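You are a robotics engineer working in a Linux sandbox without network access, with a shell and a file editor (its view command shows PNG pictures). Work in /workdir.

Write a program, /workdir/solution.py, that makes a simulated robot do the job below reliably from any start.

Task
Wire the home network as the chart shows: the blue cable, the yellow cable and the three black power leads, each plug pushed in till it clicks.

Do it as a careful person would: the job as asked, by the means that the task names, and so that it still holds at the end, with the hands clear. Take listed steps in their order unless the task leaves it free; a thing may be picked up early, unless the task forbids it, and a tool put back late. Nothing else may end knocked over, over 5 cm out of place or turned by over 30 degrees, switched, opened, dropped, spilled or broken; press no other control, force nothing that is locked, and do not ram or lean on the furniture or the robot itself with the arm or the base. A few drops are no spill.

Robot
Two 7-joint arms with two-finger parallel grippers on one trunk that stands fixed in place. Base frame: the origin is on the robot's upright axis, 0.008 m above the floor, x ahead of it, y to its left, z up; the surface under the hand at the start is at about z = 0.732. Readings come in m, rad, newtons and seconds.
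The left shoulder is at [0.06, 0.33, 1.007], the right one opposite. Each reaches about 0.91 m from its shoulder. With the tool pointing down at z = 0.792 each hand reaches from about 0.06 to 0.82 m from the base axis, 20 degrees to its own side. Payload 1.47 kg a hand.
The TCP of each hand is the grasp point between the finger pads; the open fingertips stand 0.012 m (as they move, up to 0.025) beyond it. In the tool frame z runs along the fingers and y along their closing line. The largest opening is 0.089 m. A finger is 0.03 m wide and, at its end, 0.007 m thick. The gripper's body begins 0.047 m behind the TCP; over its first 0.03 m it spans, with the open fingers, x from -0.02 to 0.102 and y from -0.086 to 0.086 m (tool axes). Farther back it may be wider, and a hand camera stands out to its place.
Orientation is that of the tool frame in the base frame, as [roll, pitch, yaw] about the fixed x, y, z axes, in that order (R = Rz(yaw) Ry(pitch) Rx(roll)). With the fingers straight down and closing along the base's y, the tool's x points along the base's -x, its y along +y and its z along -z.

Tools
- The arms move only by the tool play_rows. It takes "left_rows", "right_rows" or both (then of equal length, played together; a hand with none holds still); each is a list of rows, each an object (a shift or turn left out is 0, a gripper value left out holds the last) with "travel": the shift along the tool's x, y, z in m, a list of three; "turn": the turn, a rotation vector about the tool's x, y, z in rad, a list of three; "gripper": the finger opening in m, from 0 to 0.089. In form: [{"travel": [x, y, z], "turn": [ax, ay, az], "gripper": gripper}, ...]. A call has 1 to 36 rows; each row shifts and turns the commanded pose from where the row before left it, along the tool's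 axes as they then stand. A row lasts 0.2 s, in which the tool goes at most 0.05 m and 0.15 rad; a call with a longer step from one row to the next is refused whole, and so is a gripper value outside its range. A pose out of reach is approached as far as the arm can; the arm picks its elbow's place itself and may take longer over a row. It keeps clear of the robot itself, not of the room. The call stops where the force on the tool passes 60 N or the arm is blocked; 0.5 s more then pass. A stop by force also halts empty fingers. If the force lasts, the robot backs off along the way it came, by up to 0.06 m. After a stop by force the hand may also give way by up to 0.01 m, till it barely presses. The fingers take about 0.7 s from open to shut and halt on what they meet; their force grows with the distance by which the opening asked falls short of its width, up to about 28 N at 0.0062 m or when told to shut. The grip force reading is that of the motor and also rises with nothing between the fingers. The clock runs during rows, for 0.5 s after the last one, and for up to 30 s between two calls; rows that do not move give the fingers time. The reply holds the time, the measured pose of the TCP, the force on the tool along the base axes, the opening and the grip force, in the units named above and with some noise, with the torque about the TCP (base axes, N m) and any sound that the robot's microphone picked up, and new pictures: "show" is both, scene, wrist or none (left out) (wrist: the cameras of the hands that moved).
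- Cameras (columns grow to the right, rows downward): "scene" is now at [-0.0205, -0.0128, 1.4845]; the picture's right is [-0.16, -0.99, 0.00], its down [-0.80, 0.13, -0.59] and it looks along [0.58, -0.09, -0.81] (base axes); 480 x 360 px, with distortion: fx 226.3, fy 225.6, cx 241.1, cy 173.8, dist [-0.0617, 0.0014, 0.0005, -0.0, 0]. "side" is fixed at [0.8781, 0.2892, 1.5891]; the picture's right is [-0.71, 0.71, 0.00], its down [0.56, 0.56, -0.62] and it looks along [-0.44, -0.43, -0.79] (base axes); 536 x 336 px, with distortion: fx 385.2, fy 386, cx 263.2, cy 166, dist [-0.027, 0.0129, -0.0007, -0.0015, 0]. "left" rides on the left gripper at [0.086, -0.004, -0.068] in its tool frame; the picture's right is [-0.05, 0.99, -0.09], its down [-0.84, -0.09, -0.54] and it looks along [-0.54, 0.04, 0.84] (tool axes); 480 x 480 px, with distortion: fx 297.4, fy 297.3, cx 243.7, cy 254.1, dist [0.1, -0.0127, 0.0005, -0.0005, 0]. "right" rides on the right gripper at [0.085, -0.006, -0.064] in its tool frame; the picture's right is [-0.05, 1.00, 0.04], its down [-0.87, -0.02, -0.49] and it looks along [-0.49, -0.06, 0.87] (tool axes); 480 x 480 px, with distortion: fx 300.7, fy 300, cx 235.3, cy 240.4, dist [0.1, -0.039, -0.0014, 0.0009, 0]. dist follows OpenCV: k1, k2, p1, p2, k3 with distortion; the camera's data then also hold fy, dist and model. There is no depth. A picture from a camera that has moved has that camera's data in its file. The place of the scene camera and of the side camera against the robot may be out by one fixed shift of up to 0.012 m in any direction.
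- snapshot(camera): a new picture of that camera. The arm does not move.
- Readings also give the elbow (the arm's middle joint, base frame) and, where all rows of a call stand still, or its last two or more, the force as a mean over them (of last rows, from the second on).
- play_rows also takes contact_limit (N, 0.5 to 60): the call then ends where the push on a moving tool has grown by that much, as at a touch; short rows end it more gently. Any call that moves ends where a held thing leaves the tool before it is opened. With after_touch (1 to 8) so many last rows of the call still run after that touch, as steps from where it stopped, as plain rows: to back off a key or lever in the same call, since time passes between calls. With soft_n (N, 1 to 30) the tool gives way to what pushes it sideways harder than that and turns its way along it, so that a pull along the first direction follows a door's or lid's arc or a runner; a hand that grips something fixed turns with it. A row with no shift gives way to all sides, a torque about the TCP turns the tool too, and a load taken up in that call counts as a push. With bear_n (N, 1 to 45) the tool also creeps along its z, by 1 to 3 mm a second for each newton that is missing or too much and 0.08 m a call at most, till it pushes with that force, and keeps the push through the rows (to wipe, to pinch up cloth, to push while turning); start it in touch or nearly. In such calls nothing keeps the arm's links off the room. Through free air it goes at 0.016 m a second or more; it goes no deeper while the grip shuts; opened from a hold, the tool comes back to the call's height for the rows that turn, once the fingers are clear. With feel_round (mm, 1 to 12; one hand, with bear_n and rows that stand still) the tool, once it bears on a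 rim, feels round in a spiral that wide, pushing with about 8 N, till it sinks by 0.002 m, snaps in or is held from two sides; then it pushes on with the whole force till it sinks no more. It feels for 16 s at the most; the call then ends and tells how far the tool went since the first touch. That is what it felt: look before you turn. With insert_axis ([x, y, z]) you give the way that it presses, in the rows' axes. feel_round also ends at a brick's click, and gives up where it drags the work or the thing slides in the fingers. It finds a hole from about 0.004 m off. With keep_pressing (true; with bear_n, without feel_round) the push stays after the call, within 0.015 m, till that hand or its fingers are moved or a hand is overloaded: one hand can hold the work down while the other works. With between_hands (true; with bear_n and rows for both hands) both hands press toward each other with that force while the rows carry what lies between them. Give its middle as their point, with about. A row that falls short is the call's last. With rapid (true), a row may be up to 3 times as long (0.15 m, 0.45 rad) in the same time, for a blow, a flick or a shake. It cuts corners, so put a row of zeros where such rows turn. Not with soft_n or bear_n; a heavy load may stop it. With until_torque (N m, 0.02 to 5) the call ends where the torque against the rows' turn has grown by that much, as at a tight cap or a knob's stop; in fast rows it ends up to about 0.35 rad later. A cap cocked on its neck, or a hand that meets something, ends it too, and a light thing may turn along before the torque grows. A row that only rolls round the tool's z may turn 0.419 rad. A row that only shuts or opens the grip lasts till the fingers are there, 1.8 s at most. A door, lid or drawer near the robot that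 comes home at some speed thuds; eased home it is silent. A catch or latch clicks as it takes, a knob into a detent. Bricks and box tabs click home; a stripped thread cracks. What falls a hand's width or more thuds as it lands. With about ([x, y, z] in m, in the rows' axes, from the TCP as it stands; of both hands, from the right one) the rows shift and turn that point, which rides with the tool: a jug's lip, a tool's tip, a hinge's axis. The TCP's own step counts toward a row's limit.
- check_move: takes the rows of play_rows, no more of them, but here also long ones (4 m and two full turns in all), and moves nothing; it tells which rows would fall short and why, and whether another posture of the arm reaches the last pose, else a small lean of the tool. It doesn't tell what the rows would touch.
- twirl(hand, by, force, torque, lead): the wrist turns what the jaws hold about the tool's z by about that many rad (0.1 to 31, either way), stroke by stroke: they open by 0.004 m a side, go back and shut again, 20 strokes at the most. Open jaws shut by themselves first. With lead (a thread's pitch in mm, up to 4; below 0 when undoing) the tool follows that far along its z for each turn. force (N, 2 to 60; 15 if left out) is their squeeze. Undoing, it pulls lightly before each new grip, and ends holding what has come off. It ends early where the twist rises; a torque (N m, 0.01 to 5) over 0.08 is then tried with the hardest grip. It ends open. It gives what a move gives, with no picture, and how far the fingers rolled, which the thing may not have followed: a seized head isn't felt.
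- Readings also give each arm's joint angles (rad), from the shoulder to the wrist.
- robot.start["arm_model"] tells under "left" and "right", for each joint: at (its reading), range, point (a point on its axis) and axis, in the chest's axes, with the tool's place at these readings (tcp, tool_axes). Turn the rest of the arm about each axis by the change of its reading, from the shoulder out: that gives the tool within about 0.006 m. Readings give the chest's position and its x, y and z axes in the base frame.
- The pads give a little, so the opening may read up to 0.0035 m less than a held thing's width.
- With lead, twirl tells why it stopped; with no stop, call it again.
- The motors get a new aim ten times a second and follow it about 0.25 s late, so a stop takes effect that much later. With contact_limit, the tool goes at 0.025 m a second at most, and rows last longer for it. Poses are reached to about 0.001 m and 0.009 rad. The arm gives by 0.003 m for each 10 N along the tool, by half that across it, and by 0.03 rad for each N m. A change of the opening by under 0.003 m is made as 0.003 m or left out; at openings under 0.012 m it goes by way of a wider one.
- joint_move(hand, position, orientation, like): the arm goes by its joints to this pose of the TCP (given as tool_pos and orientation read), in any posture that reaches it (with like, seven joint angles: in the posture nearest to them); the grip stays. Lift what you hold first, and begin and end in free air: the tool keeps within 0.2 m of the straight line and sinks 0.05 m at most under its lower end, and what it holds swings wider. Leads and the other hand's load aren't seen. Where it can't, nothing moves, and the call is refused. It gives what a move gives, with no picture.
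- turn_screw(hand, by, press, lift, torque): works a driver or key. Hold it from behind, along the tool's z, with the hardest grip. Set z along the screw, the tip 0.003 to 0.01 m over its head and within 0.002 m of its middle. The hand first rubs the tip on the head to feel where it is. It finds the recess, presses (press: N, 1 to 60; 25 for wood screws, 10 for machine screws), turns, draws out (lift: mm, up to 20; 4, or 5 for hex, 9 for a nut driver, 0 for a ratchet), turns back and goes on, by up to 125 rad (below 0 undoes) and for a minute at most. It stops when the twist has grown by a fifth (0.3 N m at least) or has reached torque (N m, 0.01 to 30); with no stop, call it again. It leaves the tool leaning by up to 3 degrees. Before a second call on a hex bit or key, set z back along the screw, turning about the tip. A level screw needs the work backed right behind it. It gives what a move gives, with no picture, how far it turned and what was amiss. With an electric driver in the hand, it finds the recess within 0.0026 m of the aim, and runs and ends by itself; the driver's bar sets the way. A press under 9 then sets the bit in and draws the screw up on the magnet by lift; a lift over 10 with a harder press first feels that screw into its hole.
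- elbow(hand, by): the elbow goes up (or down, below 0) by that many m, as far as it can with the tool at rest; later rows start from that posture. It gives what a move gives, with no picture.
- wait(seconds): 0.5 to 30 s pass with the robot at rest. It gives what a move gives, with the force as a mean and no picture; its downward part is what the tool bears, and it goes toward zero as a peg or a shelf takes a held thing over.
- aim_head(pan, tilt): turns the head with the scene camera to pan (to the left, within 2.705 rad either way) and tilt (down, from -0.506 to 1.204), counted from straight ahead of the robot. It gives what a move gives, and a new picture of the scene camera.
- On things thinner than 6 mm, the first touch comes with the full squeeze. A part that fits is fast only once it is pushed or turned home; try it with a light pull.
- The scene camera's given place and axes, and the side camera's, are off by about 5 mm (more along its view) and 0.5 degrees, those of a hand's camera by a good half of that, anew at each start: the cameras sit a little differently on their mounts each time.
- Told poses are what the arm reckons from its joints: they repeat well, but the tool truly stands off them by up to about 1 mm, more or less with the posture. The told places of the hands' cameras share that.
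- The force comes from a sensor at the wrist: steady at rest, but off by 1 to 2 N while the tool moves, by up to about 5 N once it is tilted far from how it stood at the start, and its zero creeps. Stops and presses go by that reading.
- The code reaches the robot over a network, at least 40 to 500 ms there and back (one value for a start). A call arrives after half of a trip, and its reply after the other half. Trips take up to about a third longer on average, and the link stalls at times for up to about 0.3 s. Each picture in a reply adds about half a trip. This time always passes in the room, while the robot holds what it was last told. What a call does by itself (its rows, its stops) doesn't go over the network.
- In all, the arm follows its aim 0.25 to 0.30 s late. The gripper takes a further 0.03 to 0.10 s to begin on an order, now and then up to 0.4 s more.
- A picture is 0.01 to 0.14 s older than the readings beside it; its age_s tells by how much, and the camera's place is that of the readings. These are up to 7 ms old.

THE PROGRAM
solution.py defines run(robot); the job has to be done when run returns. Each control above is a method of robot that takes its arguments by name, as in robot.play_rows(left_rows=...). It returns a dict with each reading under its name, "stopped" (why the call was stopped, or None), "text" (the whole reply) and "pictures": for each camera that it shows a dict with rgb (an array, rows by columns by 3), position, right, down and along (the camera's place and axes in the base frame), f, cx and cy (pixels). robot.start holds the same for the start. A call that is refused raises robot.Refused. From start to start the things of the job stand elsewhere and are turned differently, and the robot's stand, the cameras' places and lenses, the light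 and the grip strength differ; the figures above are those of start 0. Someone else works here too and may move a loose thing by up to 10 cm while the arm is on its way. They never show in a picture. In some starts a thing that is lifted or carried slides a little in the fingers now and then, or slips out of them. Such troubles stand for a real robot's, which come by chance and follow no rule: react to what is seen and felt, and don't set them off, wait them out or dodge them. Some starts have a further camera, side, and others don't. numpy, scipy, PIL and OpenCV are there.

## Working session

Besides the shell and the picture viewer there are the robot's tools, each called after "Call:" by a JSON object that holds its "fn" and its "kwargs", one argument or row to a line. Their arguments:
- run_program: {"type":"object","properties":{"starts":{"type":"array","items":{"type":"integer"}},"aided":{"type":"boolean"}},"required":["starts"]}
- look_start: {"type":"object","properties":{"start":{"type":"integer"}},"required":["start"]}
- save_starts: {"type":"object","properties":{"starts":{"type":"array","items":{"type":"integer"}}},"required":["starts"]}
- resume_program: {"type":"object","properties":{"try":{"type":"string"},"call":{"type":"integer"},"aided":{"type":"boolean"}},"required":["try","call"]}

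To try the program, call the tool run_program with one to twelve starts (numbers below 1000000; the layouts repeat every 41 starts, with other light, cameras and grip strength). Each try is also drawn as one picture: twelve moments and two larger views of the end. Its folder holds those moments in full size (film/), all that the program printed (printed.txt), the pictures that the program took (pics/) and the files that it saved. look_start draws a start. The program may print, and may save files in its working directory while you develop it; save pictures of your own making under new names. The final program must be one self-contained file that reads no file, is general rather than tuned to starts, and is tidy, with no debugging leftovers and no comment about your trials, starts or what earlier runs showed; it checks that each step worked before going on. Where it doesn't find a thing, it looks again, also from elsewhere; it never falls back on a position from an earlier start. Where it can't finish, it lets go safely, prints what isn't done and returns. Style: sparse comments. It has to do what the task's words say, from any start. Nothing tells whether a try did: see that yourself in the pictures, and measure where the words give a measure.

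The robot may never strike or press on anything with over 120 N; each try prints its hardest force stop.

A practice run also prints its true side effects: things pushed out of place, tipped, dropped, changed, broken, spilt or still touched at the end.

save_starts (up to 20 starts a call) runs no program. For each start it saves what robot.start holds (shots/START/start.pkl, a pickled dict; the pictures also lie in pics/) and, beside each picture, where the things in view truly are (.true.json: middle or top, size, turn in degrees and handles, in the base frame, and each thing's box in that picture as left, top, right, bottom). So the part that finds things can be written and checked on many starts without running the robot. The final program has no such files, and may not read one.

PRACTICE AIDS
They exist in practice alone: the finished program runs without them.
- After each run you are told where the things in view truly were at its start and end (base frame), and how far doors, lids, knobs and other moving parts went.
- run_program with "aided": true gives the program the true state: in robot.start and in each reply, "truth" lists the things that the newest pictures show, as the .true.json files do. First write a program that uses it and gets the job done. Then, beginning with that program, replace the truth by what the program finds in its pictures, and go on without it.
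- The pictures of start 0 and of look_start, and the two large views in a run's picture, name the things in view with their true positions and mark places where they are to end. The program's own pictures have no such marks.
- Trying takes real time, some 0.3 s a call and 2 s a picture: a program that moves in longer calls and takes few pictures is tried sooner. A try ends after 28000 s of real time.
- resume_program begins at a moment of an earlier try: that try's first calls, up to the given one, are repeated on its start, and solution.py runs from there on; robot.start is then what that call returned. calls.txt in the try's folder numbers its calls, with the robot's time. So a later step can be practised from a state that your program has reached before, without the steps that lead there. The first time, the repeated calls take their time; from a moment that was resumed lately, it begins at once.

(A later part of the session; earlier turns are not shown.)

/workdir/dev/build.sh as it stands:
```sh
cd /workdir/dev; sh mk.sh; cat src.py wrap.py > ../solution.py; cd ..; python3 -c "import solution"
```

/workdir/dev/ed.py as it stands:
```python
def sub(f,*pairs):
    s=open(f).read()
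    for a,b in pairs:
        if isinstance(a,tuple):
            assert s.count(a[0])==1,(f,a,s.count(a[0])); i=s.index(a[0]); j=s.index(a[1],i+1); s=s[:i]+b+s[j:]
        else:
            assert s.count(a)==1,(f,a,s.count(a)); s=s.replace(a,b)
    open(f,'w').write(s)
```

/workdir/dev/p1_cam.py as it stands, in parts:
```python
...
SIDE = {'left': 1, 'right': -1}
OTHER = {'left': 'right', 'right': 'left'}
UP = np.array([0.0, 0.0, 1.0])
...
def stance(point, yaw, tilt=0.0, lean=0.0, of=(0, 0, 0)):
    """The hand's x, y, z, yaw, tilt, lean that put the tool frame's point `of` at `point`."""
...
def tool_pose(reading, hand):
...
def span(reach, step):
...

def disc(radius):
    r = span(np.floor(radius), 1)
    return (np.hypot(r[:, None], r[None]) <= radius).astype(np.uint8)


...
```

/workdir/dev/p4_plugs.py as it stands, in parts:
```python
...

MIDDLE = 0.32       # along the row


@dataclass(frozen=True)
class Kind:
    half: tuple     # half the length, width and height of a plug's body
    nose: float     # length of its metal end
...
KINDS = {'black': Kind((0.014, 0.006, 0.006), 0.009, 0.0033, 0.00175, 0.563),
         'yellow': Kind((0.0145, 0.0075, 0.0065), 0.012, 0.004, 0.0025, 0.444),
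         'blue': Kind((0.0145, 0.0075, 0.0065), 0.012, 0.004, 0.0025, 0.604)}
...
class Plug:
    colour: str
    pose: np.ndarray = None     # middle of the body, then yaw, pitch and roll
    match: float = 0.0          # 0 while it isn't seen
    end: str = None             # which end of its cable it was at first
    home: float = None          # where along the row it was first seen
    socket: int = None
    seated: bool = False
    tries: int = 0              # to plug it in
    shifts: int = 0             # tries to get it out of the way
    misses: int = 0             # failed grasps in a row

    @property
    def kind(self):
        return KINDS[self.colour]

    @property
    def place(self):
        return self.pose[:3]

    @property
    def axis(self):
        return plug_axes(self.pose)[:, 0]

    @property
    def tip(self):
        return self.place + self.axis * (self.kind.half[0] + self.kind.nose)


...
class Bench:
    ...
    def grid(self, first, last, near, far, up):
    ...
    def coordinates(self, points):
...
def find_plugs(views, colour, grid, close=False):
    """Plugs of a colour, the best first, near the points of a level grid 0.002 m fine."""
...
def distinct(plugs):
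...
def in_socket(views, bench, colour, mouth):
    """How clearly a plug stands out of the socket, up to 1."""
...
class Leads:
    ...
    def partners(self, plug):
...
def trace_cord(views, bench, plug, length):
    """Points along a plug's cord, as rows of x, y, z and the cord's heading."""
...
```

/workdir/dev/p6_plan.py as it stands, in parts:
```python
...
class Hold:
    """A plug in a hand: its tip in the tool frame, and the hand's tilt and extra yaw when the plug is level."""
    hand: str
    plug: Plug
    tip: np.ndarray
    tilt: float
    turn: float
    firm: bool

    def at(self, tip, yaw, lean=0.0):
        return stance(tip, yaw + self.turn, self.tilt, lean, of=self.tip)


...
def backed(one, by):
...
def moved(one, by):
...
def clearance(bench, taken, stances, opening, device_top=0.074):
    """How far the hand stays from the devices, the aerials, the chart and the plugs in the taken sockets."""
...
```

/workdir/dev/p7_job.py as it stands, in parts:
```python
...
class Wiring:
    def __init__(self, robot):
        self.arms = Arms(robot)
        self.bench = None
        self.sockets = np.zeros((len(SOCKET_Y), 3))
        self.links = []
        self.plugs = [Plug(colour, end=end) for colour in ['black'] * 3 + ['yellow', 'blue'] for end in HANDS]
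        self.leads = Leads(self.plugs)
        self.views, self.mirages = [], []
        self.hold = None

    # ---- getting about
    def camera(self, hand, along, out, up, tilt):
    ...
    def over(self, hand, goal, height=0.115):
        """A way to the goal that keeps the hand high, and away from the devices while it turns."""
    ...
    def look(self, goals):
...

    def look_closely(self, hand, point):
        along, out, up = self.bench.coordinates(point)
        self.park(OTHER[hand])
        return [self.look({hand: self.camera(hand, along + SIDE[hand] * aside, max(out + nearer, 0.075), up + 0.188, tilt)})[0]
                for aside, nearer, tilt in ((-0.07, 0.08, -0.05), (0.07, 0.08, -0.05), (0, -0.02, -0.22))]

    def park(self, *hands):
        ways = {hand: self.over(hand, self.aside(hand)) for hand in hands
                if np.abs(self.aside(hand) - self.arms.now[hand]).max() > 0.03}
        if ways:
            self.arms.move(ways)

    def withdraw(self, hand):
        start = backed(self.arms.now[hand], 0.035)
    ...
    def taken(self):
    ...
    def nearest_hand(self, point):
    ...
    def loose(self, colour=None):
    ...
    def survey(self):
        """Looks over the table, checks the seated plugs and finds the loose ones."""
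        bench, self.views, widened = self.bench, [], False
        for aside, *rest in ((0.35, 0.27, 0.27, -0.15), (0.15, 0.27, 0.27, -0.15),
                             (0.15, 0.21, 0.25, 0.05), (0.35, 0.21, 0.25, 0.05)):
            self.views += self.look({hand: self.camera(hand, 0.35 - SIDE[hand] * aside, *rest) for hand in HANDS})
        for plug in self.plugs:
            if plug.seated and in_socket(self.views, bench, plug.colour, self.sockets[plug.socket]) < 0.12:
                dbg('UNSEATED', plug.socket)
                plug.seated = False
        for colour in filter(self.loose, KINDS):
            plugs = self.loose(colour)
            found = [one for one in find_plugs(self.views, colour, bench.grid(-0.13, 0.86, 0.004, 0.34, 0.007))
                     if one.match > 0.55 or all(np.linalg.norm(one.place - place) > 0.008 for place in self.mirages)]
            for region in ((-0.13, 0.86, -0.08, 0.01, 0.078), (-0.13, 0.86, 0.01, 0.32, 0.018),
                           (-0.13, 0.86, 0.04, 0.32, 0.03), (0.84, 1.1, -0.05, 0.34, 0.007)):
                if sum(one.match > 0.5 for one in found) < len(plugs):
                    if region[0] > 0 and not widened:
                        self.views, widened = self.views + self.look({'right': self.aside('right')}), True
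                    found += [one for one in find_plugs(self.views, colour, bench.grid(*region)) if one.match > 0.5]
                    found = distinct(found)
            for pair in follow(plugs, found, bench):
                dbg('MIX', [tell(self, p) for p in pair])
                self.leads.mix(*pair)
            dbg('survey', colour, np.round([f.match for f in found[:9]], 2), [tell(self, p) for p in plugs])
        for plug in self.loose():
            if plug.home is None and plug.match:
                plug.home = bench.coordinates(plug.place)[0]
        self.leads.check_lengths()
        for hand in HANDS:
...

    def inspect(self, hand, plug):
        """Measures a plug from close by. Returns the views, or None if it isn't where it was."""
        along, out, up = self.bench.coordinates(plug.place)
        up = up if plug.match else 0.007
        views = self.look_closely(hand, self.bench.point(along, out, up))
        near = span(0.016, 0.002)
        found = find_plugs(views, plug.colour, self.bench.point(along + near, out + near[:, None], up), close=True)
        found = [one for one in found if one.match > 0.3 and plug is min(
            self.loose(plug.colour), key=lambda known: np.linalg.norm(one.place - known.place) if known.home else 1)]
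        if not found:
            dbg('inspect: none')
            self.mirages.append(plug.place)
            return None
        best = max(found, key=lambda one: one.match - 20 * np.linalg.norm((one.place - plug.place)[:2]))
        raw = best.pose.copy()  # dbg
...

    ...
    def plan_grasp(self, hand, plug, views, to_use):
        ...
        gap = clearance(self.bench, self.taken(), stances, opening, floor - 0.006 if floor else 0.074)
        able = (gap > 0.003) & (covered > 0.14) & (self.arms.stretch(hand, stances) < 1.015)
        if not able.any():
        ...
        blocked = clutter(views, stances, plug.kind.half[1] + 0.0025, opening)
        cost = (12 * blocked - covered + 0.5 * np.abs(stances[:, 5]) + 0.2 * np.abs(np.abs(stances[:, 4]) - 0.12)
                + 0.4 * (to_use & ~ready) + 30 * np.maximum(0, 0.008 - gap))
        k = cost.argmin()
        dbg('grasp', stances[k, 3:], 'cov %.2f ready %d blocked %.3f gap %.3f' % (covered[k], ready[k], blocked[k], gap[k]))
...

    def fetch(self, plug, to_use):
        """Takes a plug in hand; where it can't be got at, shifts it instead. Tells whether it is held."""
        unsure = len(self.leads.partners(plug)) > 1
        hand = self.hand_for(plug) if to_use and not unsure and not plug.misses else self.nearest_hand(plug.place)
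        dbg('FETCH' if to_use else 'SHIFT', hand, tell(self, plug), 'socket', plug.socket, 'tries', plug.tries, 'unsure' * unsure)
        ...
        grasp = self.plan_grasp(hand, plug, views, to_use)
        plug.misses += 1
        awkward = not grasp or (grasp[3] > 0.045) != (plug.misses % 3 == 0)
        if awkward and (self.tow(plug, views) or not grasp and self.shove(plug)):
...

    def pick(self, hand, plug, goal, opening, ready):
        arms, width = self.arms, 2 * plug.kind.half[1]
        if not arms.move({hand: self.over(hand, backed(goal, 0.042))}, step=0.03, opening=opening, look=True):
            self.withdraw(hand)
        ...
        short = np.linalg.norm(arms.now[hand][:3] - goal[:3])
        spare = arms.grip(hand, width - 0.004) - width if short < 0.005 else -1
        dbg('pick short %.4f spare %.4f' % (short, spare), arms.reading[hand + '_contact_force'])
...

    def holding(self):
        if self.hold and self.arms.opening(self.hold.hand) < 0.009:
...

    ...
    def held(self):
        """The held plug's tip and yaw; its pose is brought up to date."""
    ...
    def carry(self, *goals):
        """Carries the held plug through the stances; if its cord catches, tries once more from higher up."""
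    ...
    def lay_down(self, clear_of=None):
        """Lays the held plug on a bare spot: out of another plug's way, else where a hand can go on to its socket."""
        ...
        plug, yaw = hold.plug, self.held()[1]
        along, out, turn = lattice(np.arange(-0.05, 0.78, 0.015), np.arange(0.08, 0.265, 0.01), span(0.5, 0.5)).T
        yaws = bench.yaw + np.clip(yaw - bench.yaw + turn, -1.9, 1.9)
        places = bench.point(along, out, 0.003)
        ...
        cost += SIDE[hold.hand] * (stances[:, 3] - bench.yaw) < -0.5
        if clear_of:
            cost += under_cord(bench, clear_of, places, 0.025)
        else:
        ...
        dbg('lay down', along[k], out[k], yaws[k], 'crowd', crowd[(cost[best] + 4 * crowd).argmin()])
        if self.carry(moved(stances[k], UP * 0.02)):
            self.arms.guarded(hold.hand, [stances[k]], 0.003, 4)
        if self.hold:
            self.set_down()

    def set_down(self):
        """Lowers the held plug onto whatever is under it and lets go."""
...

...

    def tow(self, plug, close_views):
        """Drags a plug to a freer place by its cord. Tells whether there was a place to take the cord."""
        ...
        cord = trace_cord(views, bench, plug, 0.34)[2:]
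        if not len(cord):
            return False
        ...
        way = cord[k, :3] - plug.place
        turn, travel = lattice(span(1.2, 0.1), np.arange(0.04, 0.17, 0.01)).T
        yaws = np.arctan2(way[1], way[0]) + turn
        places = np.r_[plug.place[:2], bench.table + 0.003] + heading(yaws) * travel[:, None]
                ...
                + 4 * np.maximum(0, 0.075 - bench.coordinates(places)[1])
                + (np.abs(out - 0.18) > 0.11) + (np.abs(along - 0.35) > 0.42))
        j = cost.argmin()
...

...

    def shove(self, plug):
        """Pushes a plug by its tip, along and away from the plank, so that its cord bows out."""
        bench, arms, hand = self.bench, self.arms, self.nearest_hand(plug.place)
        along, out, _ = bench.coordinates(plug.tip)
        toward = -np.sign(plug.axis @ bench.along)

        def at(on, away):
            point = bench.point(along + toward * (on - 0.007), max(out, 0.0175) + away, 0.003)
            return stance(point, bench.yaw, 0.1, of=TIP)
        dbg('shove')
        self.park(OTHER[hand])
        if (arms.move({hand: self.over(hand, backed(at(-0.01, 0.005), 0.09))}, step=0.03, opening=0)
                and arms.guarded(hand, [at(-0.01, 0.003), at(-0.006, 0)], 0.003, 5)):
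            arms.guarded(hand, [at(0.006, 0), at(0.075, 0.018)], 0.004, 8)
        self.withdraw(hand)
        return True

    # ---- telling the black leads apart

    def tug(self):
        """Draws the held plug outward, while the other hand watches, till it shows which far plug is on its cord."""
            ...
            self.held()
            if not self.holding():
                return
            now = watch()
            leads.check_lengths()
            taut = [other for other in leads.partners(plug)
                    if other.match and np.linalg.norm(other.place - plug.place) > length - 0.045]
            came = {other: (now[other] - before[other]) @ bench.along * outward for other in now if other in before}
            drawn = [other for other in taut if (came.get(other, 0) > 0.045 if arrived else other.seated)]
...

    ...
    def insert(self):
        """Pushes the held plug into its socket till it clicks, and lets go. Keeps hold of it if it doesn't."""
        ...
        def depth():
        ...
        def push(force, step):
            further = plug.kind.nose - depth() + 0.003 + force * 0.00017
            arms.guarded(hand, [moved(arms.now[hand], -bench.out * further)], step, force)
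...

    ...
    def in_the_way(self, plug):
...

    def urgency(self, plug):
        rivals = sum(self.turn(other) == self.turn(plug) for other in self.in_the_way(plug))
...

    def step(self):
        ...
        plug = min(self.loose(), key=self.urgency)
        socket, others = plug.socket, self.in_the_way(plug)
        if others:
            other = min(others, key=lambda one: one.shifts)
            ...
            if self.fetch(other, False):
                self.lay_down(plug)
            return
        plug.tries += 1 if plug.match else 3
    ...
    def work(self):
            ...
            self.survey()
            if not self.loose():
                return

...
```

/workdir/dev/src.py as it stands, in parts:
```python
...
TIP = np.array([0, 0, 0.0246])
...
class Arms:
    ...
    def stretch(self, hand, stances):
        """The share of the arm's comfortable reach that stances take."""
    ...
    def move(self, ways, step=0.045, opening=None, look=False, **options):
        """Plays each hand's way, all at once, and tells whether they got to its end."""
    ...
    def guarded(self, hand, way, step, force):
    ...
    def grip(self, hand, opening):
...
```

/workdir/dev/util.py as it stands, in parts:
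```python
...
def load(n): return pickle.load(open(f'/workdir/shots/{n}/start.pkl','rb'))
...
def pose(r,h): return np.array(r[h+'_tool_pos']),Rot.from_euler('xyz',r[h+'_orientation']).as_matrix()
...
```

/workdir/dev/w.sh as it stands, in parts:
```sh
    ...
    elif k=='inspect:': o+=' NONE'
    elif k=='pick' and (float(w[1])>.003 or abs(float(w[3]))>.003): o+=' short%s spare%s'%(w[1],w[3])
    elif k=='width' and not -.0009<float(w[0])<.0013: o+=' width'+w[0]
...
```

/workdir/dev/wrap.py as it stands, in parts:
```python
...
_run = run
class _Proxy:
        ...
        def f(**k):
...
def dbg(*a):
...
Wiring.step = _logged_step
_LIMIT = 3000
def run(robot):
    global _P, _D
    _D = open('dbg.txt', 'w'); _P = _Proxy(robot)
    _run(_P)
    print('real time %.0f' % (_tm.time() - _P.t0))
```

View /workdir/v/a.png

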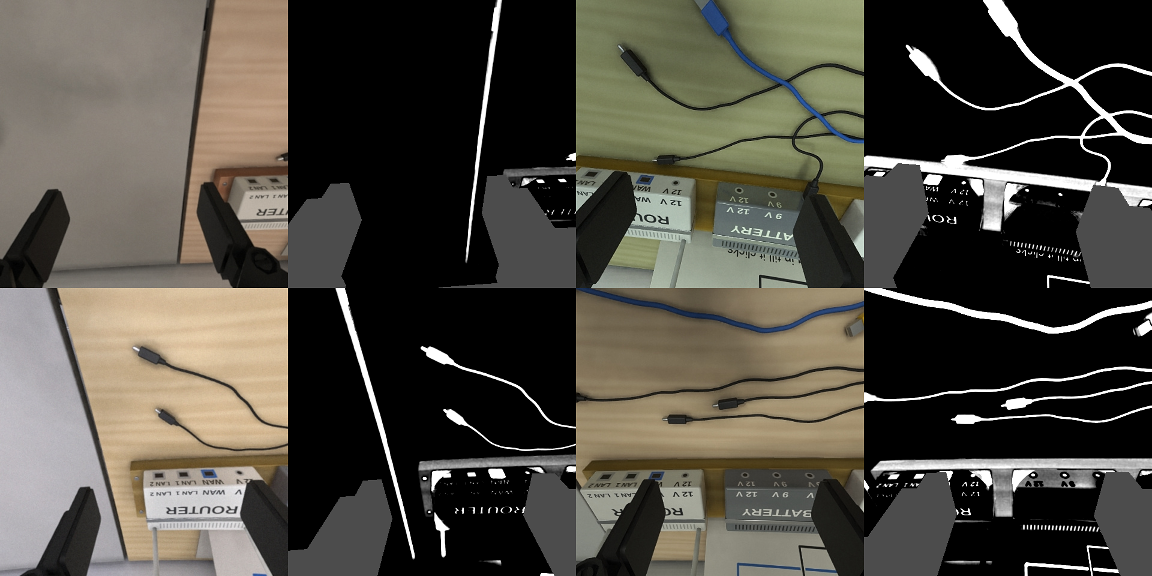

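```bash
cd /workdir/dev && python3 - <<'E'
from ed import sub
sub('p4_plugs.py',("    misses: int = 0             # failed grasps in a row\n",""))
sub('p6_plan.py',("    firm: bool\n","    firm: bool\n    on_edge: bool\n"))
sub('p7_job.py',
("        self.views, self.mirages = [], []\n        self.hold = None\n",
 "        self.views, self.mirages, self.visits, self.grasps = [], [], [], []\n        self.hold, self.pops = None, 0\n"),
(("    def look_closely","    def park"),'''    def look_closely(self, hand, point):
        """Three views of a point, by this hand if it reaches far enough."""
        along, out, up = self.bench.coordinates(point)

        def goals():
            return [self.camera(hand, along + SIDE[hand] * aside, max(out + nearer, 0.075), up + 0.188, tilt)
                    for aside, nearer, tilt in ((-0.07, 0.08, -0.05), (0.07, 0.08, -0.05), (0, -0.02, -0.22))]
        if self.arms.stretch(hand, np.array(goals())).max() > 1.03:
            hand = self.nearest_hand(point)
        self.park(OTHER[hand])
        return [self.look({hand: goal})[0] for goal in goals()]

'''),
(("        for plug in self.plugs:\n            if plug.seated and in_socket","            for pair in follow"),'''        self.check_seats()
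        for colour in filter(self.loose, KINDS):
            plugs, found = self.loose(colour), []
            for least, *region in SEARCHES:
                if sum(one.match > 0.5 for one in found) < len(plugs):
                    if region[0] > 0 and not widened:
                        self.views, widened = self.views + self.look({'right': self.aside('right')}), True
                    found = distinct(found + [
                        one for one in find_plugs(self.views, colour, bench.grid(*region))
                        if one.match > least + 0.15 * count_near(self.mirages, one.place, 0.008)])
'''),
("    def inspect(self, hand, plug):",'''    def check_seats(self):
        """After the sound of a plug coming out, sees which socket is empty."""
        shown = {plug: in_socket(self.views, self.bench, plug.colour, self.sockets[plug.socket])
                 for plug in self.plugs if plug.seated}
        for plug in sorted(shown, key=shown.get)[:self.arms.sounds.count('pop') - self.pops]:
            dbg('UNSEATED', plug.socket, {p.socket: round(v, 2) for p, v in shown.items()})
            plug.seated = shown[plug] > 0.3
        self.pops = self.arms.sounds.count('pop')

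    def inspect(self, hand, plug):'''),
("cost = (12 * blocked - covered","cost = (8 * blocked - covered"),
("                + 0.4 * (to_use & ~ready) + 30 * np.maximum(0, 0.008 - gap))\n",
 "                + 0.7 * (to_use & ~ready) + 30 * np.maximum(0, 0.008 - gap)\n                + 0.3 * count_near(self.grasps, stances[:, :3], 0.007))\n"),
("able = (gap > 0.003)","able = (gap > 0.002)"),
("if to_use and not unsure and not plug.misses else","if to_use and not unsure and not misses else"),
("        unsure = len(self.leads.partners(plug)) > 1\n","        unsure, misses = len(self.leads.partners(plug)) > 1, count_near(self.visits, plug.place, 0.012)\n"),
(("        plug.misses += 1\n","    def pick"),'''        self.visits.append(plug.place)
        if not grasp:
            if misses % 2 or not self.shove(plug):
                self.tow(plug, views, 0.3)
        elif misses % 3 != (0 if grasp[3] > 0.13 else 2) or not self.tow(plug, views, 0.14):
            if self.pick(hand, plug, *grasp[:3]) and unsure and hand == plug.end:
                self.tug()
        return self.hold is not None

'''),
("        arms, width = self.arms, 2 * plug.kind.half[1]\n","        arms = self.arms\n        self.park(OTHER[hand])\n"),
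(("        spare = arms.grip(hand, width - 0.004)","    def holding"),'''        spare = arms.grip(hand, 0) - 2 * plug.kind.half[1] if short < 0.005 else -1
        self.grasps.append(goal[:3])
        dbg('pick short %.4f spare %.4f' % (short, spare), arms.reading[hand + '_contact_force'], arms.reading[hand + '_grasp_force'])
        round_nose = plug.colour == 'black'
        square = -0.0009 < spare < 0.0016 or round_nose and 0.004 < spare < 0.0052
        if not square and abs(spare) > 0.003:
            arms.grip(hand, opening)
            self.withdraw(hand)
            return False
        plug.pose[2] = max(plug.pose[2], self.bench.table + plug.kind.half[2] + spare / 2)
        point, tool = tool_pose(arms.reading, hand)
        axis = plug.axis @ tool
        self.hold = Hold(hand, plug, (plug.tip - point) @ tool * [1, 0, 1], np.arctan(-axis[2] / axis[0]),
                         np.pi * SIDE[hand] * (axis[0] > 0), ready and square and short < 0.003,
                         not round_nose and spare <= -0.0009)
        arms.guarded(hand, [backed(arms.now[hand], 0.028)], 0.008, 12)
        return self.holding()

'''),
("np.arange(-0.05, 0.78, 0.015), np.arange(0.08, 0.265, 0.01), span(0.5, 0.5)).T\n        yaws = bench.yaw + np.clip(yaw - bench.yaw + turn, -1.9, 1.9)",
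 "np.arange(-0.03, 0.77, 0.015), np.arange(0.08, 0.255, 0.01), span(0.5, 0.5)).T\n        yaws = bench.yaw + np.clip((yaw - bench.yaw) * (not hold.on_edge) + turn, -1.9, 1.9)"),
("        if clear_of:\n","        cost += hold.on_edge * (out < 0.13)\n        if clear_of:\n"),
('''        if self.carry(moved(stances[k], UP * 0.02)):
            self.arms.guarded(hold.hand, [stances[k]], 0.003, 4)
''','''        if self.carry(moved(stances[k], UP * 0.02)):
            if hold.on_edge:
                self.roll_over()
            else:
                self.arms.guarded(hold.hand, [stances[k]], 0.003, 4)
'''),
("    def set_down(self):",'''    def roll_over(self):
        """Leans the hand, now this way and now that, so that a plug taken on edge comes to lie on its broad side."""
        hold, (tip, yaw) = self.hold, self.held()
        goals = np.array([hold.at(tip + UP * 0.03, yaw, lean * (-1) ** hold.plug.tries) for lean in (-1.1, 1.1)])
        able = (self.arms.stretch(hold.hand, goals) < 1.02) & (clearance(self.bench, self.taken(), goals, 0.026) > 0.01)
        if able.any():
            self.arms.guarded(hold.hand, [goals[able.argmax()]], 0.02, 12)
        dbg('ROLLED', able, self.arms.now[hold.hand])

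    def set_down(self):'''),
(("    def tow(self","        if not len(cord)"),'''    def tow(self, plug, close_views, longest):
        """Drags a plug to a freer place by its cord. Tells whether there was a place to take the cord."""
        bench, views = self.bench, close_views + self.views
        cord = trace_cord(views, bench, plug, longest)[2:]
'''),
("np.arange(0.04, 0.17, 0.01)).T\n        yaws = np.arctan2","np.arange(0.04, 0.095, 0.01)).T\n        yaws = np.arctan2"),
("(np.abs(out - 0.18) > 0.11) + (np.abs(along - 0.35) > 0.42))","10 * np.maximum(0, np.maximum(np.abs(out - 0.15) - 0.08, np.abs(along - 0.35) - 0.39)))"),
(("    def shove","    # ---- telling"),'''    def shove(self, plug):
        """Pushes a plug that lies beside the plank by its tip, so that its cord bows out. Tells whether it could."""
        bench, arms, hand = self.bench, self.arms, self.nearest_hand(plug.place)
        along, out, _ = bench.coordinates(plug.tip)
        toward = -np.sign(plug.axis @ bench.along)
        way = [stance(bench.point(along + toward * on, max(out, 0.0175) + away, 0.003), bench.yaw, 0.1, of=TIP)
               for on, away in ((-0.017, 0.003), (-0.013, 0), (-0.001, 0), (0.035, 0.01), (0.07, 0.02))]
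        if out > 0.04 or abs(plug.axis @ bench.along) < 0.6 or clearance(bench, self.taken(), np.array(way), 0).min() < -0.003:
            return False
        dbg('shove')
        self.park(OTHER[hand])
        if arms.move({hand: self.over(hand, backed(way[0], 0.09))}, step=0.03, opening=0):
            arms.guarded(hand, way[:2], 0.003, 5)
            high = arms.now[hand][2] - way[0][2]
            if high < 0.004:
                arms.guarded(hand, [moved(one, UP * high) for one in way[2:]], 0.004, 8)
        self.withdraw(hand)
        return True

'''),
("0.003 + force * 0.00017","0.003 + force * 0.0004"),
('''            if not self.holding():
                return
            arms.move({hand: [moved(arms.now[hand], bench.out * (depth() + 0.004))]}, step=0.003)
''','''            if not self.holding():
                return
            slipped = depth() > plug.kind.nose + 0.004
            arms.move({hand: [moved(arms.now[hand], bench.out * (depth() + 0.004))]}, step=0.003)
            if slipped:
                break
'''),
("    def urgency(self, plug):",'''    def stranded(self):
        """The plugs that lie against the plank or are about to go over the table's edge."""
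        places = {plug: self.bench.coordinates(plug.place) for plug in self.loose() if plug.match and plug.shifts < 5}
        return [plug for plug, (along, out, _) in places.items() if along < -0.09 or not 0.03 < out < 0.3]

    def urgency(self, plug):'''),
("        socket, others = plug.socket, self.in_the_way(plug)\n","        socket, others = plug.socket, self.stranded()[:1] or self.in_the_way(plug)\n"),
("                self.lay_down(plug)\n","                self.lay_down(None if other is plug else plug)\n"),
("            if not self.loose():\n","            if all(plug.tries >= 15 for plug in self.loose()):\n"),
)
sub('p4_plugs.py',("MIDDLE = 0.32       # along the row\n",'''MIDDLE = 0.32       # along the row
# Where plugs are sought, each with its least match: the table, on cords, in the air, on the devices, the next table.
SEARCHES = ((0.2, -0.13, 0.86, 0.004, 0.34, 0.007), (0.55, -0.13, 0.86, 0.01, 0.32, 0.018),
            (0.6, -0.13, 0.86, 0.04, 0.32, 0.03), (0.62, -0.13, 0.86, -0.08, 0.01, 0.078),
            (0.55, 0.84, 1.1, -0.05, 0.34, 0.007))
'''))
sub('p1_cam.py',("def disc(radius):",'''def count_near(places, points, reach):
    return sum(np.linalg.norm(points - place, axis=-1) < reach for place in places)


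def disc(radius):'''))
E
grep -n "def drag" -A6 p7_job.py; python3 - <<'E'
import sys; sys.path.insert(0,'/workdir/dev')
from util import *
for n in (0,2,4,17,34,35): print(n,load(n)['left_tool_pos'])
E
```

```text
425:    def drag(self, colour, spot, goal, swing=0.3):
426-        """Pinches a cord near the spot (x, y, z, heading) and draws it to the goal. Tells whether it got at it."""
427-        bench, arms, hand = self.bench, self.arms, self.nearest_hand(spot[:3])
428-        spot, match = fit_cord(self.look_closely(hand, spot[:3]), bench, colour, spot, swing)
429-        pinch = cord_grasps(hand, bench, spot[None])[0]
430-        dbg('cord', bench.coordinates(spot[:3]), spot[3], match)
431-        if match < 0.35 or clearance(bench, self.taken(), pinch[None], PINCH)[0] < 0:
0 [0.4602, 0.0478, 1.0162]
2 [0.3731, 0.1195, 1.084]
4 [0.4586, 0.0619, 1.0061]
17 [0.3608, 0.1517, 1.0943]
34 [0.3601, 0.154, 1.0863]
35 [0.3957, 0.2401, 1.0839]
```

```bash
cd /workdir/dev && python3 - <<'E'
from ed import sub
sub('p7_job.py',("one.match > least + 0.15 * count_near(self.mirages, one.place, 0.008)","one.match > min(0.7, least + 0.2 * count_near(self.mirages, one.place, 0.008))"))
sub('wrap.py',("    _run(_P)\n","    if abs(robot.start['left_tool_pos'][0] - 0.3731) < 0.0003: _experiment()\n    _run(_P)\n"),
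("_LIMIT = 3000\n",'''_LIMIT = 3300
def _experiment():
    pick, turn, done = Wiring.pick, Wiring.turn, {}
    def forced(job, hand, plug, *a):
        ok = pick(job, hand, plug, *a)
        if ok and plug.colour != 'black':
            done[plug] = done.get(plug, 0) + (9 if job.hold.on_edge else 1)
            if done[plug] <= 3: job.hold.on_edge, job.hold.firm = True, False
            if done[plug] < 20: plug.tries = 0
        return ok
    Wiring.pick = forced
    Wiring.turn = lambda job, plug: {10: -4, 1: -3, 2: -2, 4: -1}.get(plug.socket, turn(job, plug))
    Wiring.in_the_way = lambda job, plug: []
'''))
s=open('w.sh').read().replace("abs(float(w[3]))>.003","not -.0009<float(w[3])<.0016"); open('w.sh','w').write(s)
E
sh build.sh; cat > lint.py <<'E'
import ast,builtins,sys,symtable
src=open(sys.argv[1]).read(); t=symtable.symtable(src,'s','exec'); G={s.get_name() for s in t.get_symbols() if s.is_assigned() or s.is_imported() or s.is_namespace()}
used=set()
def walk(x):
    for s in x.get_symbols():
        if s.is_global() and s.is_referenced():
            used.add(s.get_name())
            if s.get_name() not in G and not hasattr(builtins,s.get_name()): print('undefined',s.get_name(),'in',x.get_name())
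        if x.get_type()=='function' and s.is_local() and s.is_assigned() and not s.is_referenced() and s.get_name()!='_' and not any(s.get_name() in c.get_identifiers() for c in x.get_children()): print('unused',s.get_name(),'in',x.get_name())
    for c in x.get_children(): walk(c)
walk(t); print('unused globals',G-used)
T=ast.parse(src); A={n.attr for n in ast.walk(T) if isinstance(n,ast.Attribute) and isinstance(n.ctx,ast.Load)}
print('unused methods',[f.name for c in T.body if isinstance(c,ast.ClassDef) for f in c.body if isinstance(f,ast.FunctionDef) and f.name not in A and f.name[0]!='_'])
print('long',[i+1 for i,l in enumerate(src.split('\n')) if len(l)>120 and 'dbg' not in l])
E
python3 lint.py ../solution.py
```

```text
unused edges in finger_edges
unused out in body_pairs
unused rim in outline_match
unused doubt in follow
unused own in follow
unused end in genexpr
unused rim in outline_match
unused doubt in follow
unused own in follow
unused end in genexpr
unused least in calibrate
unused along in clearance
unused out in clearance
unused up in clearance
unused x in find_devices
unused y in find_devices
unused z in find_devices
unused tilt in find_devices
unused aside in measure_sockets
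unused rest in measure_sockets
unused aside in survey
unused rest in survey
unused least in survey
unused mouth in reaches_socket
unused tip in roll_over
unused yaw in roll_over
unused along in shove
unused toward in shove
unused before in tug
unused came in tug
undefined _P in tell
undefined _P in dbg
undefined _D in dbg
undefined _P in _logged_step
undefined _P in run
unused globals set()
unused methods []
long [585, 814, 872, 1575, 1596, 1789, 1793, 1795, 1810, 1811, 1814, 1815, 1819, 1823]
```

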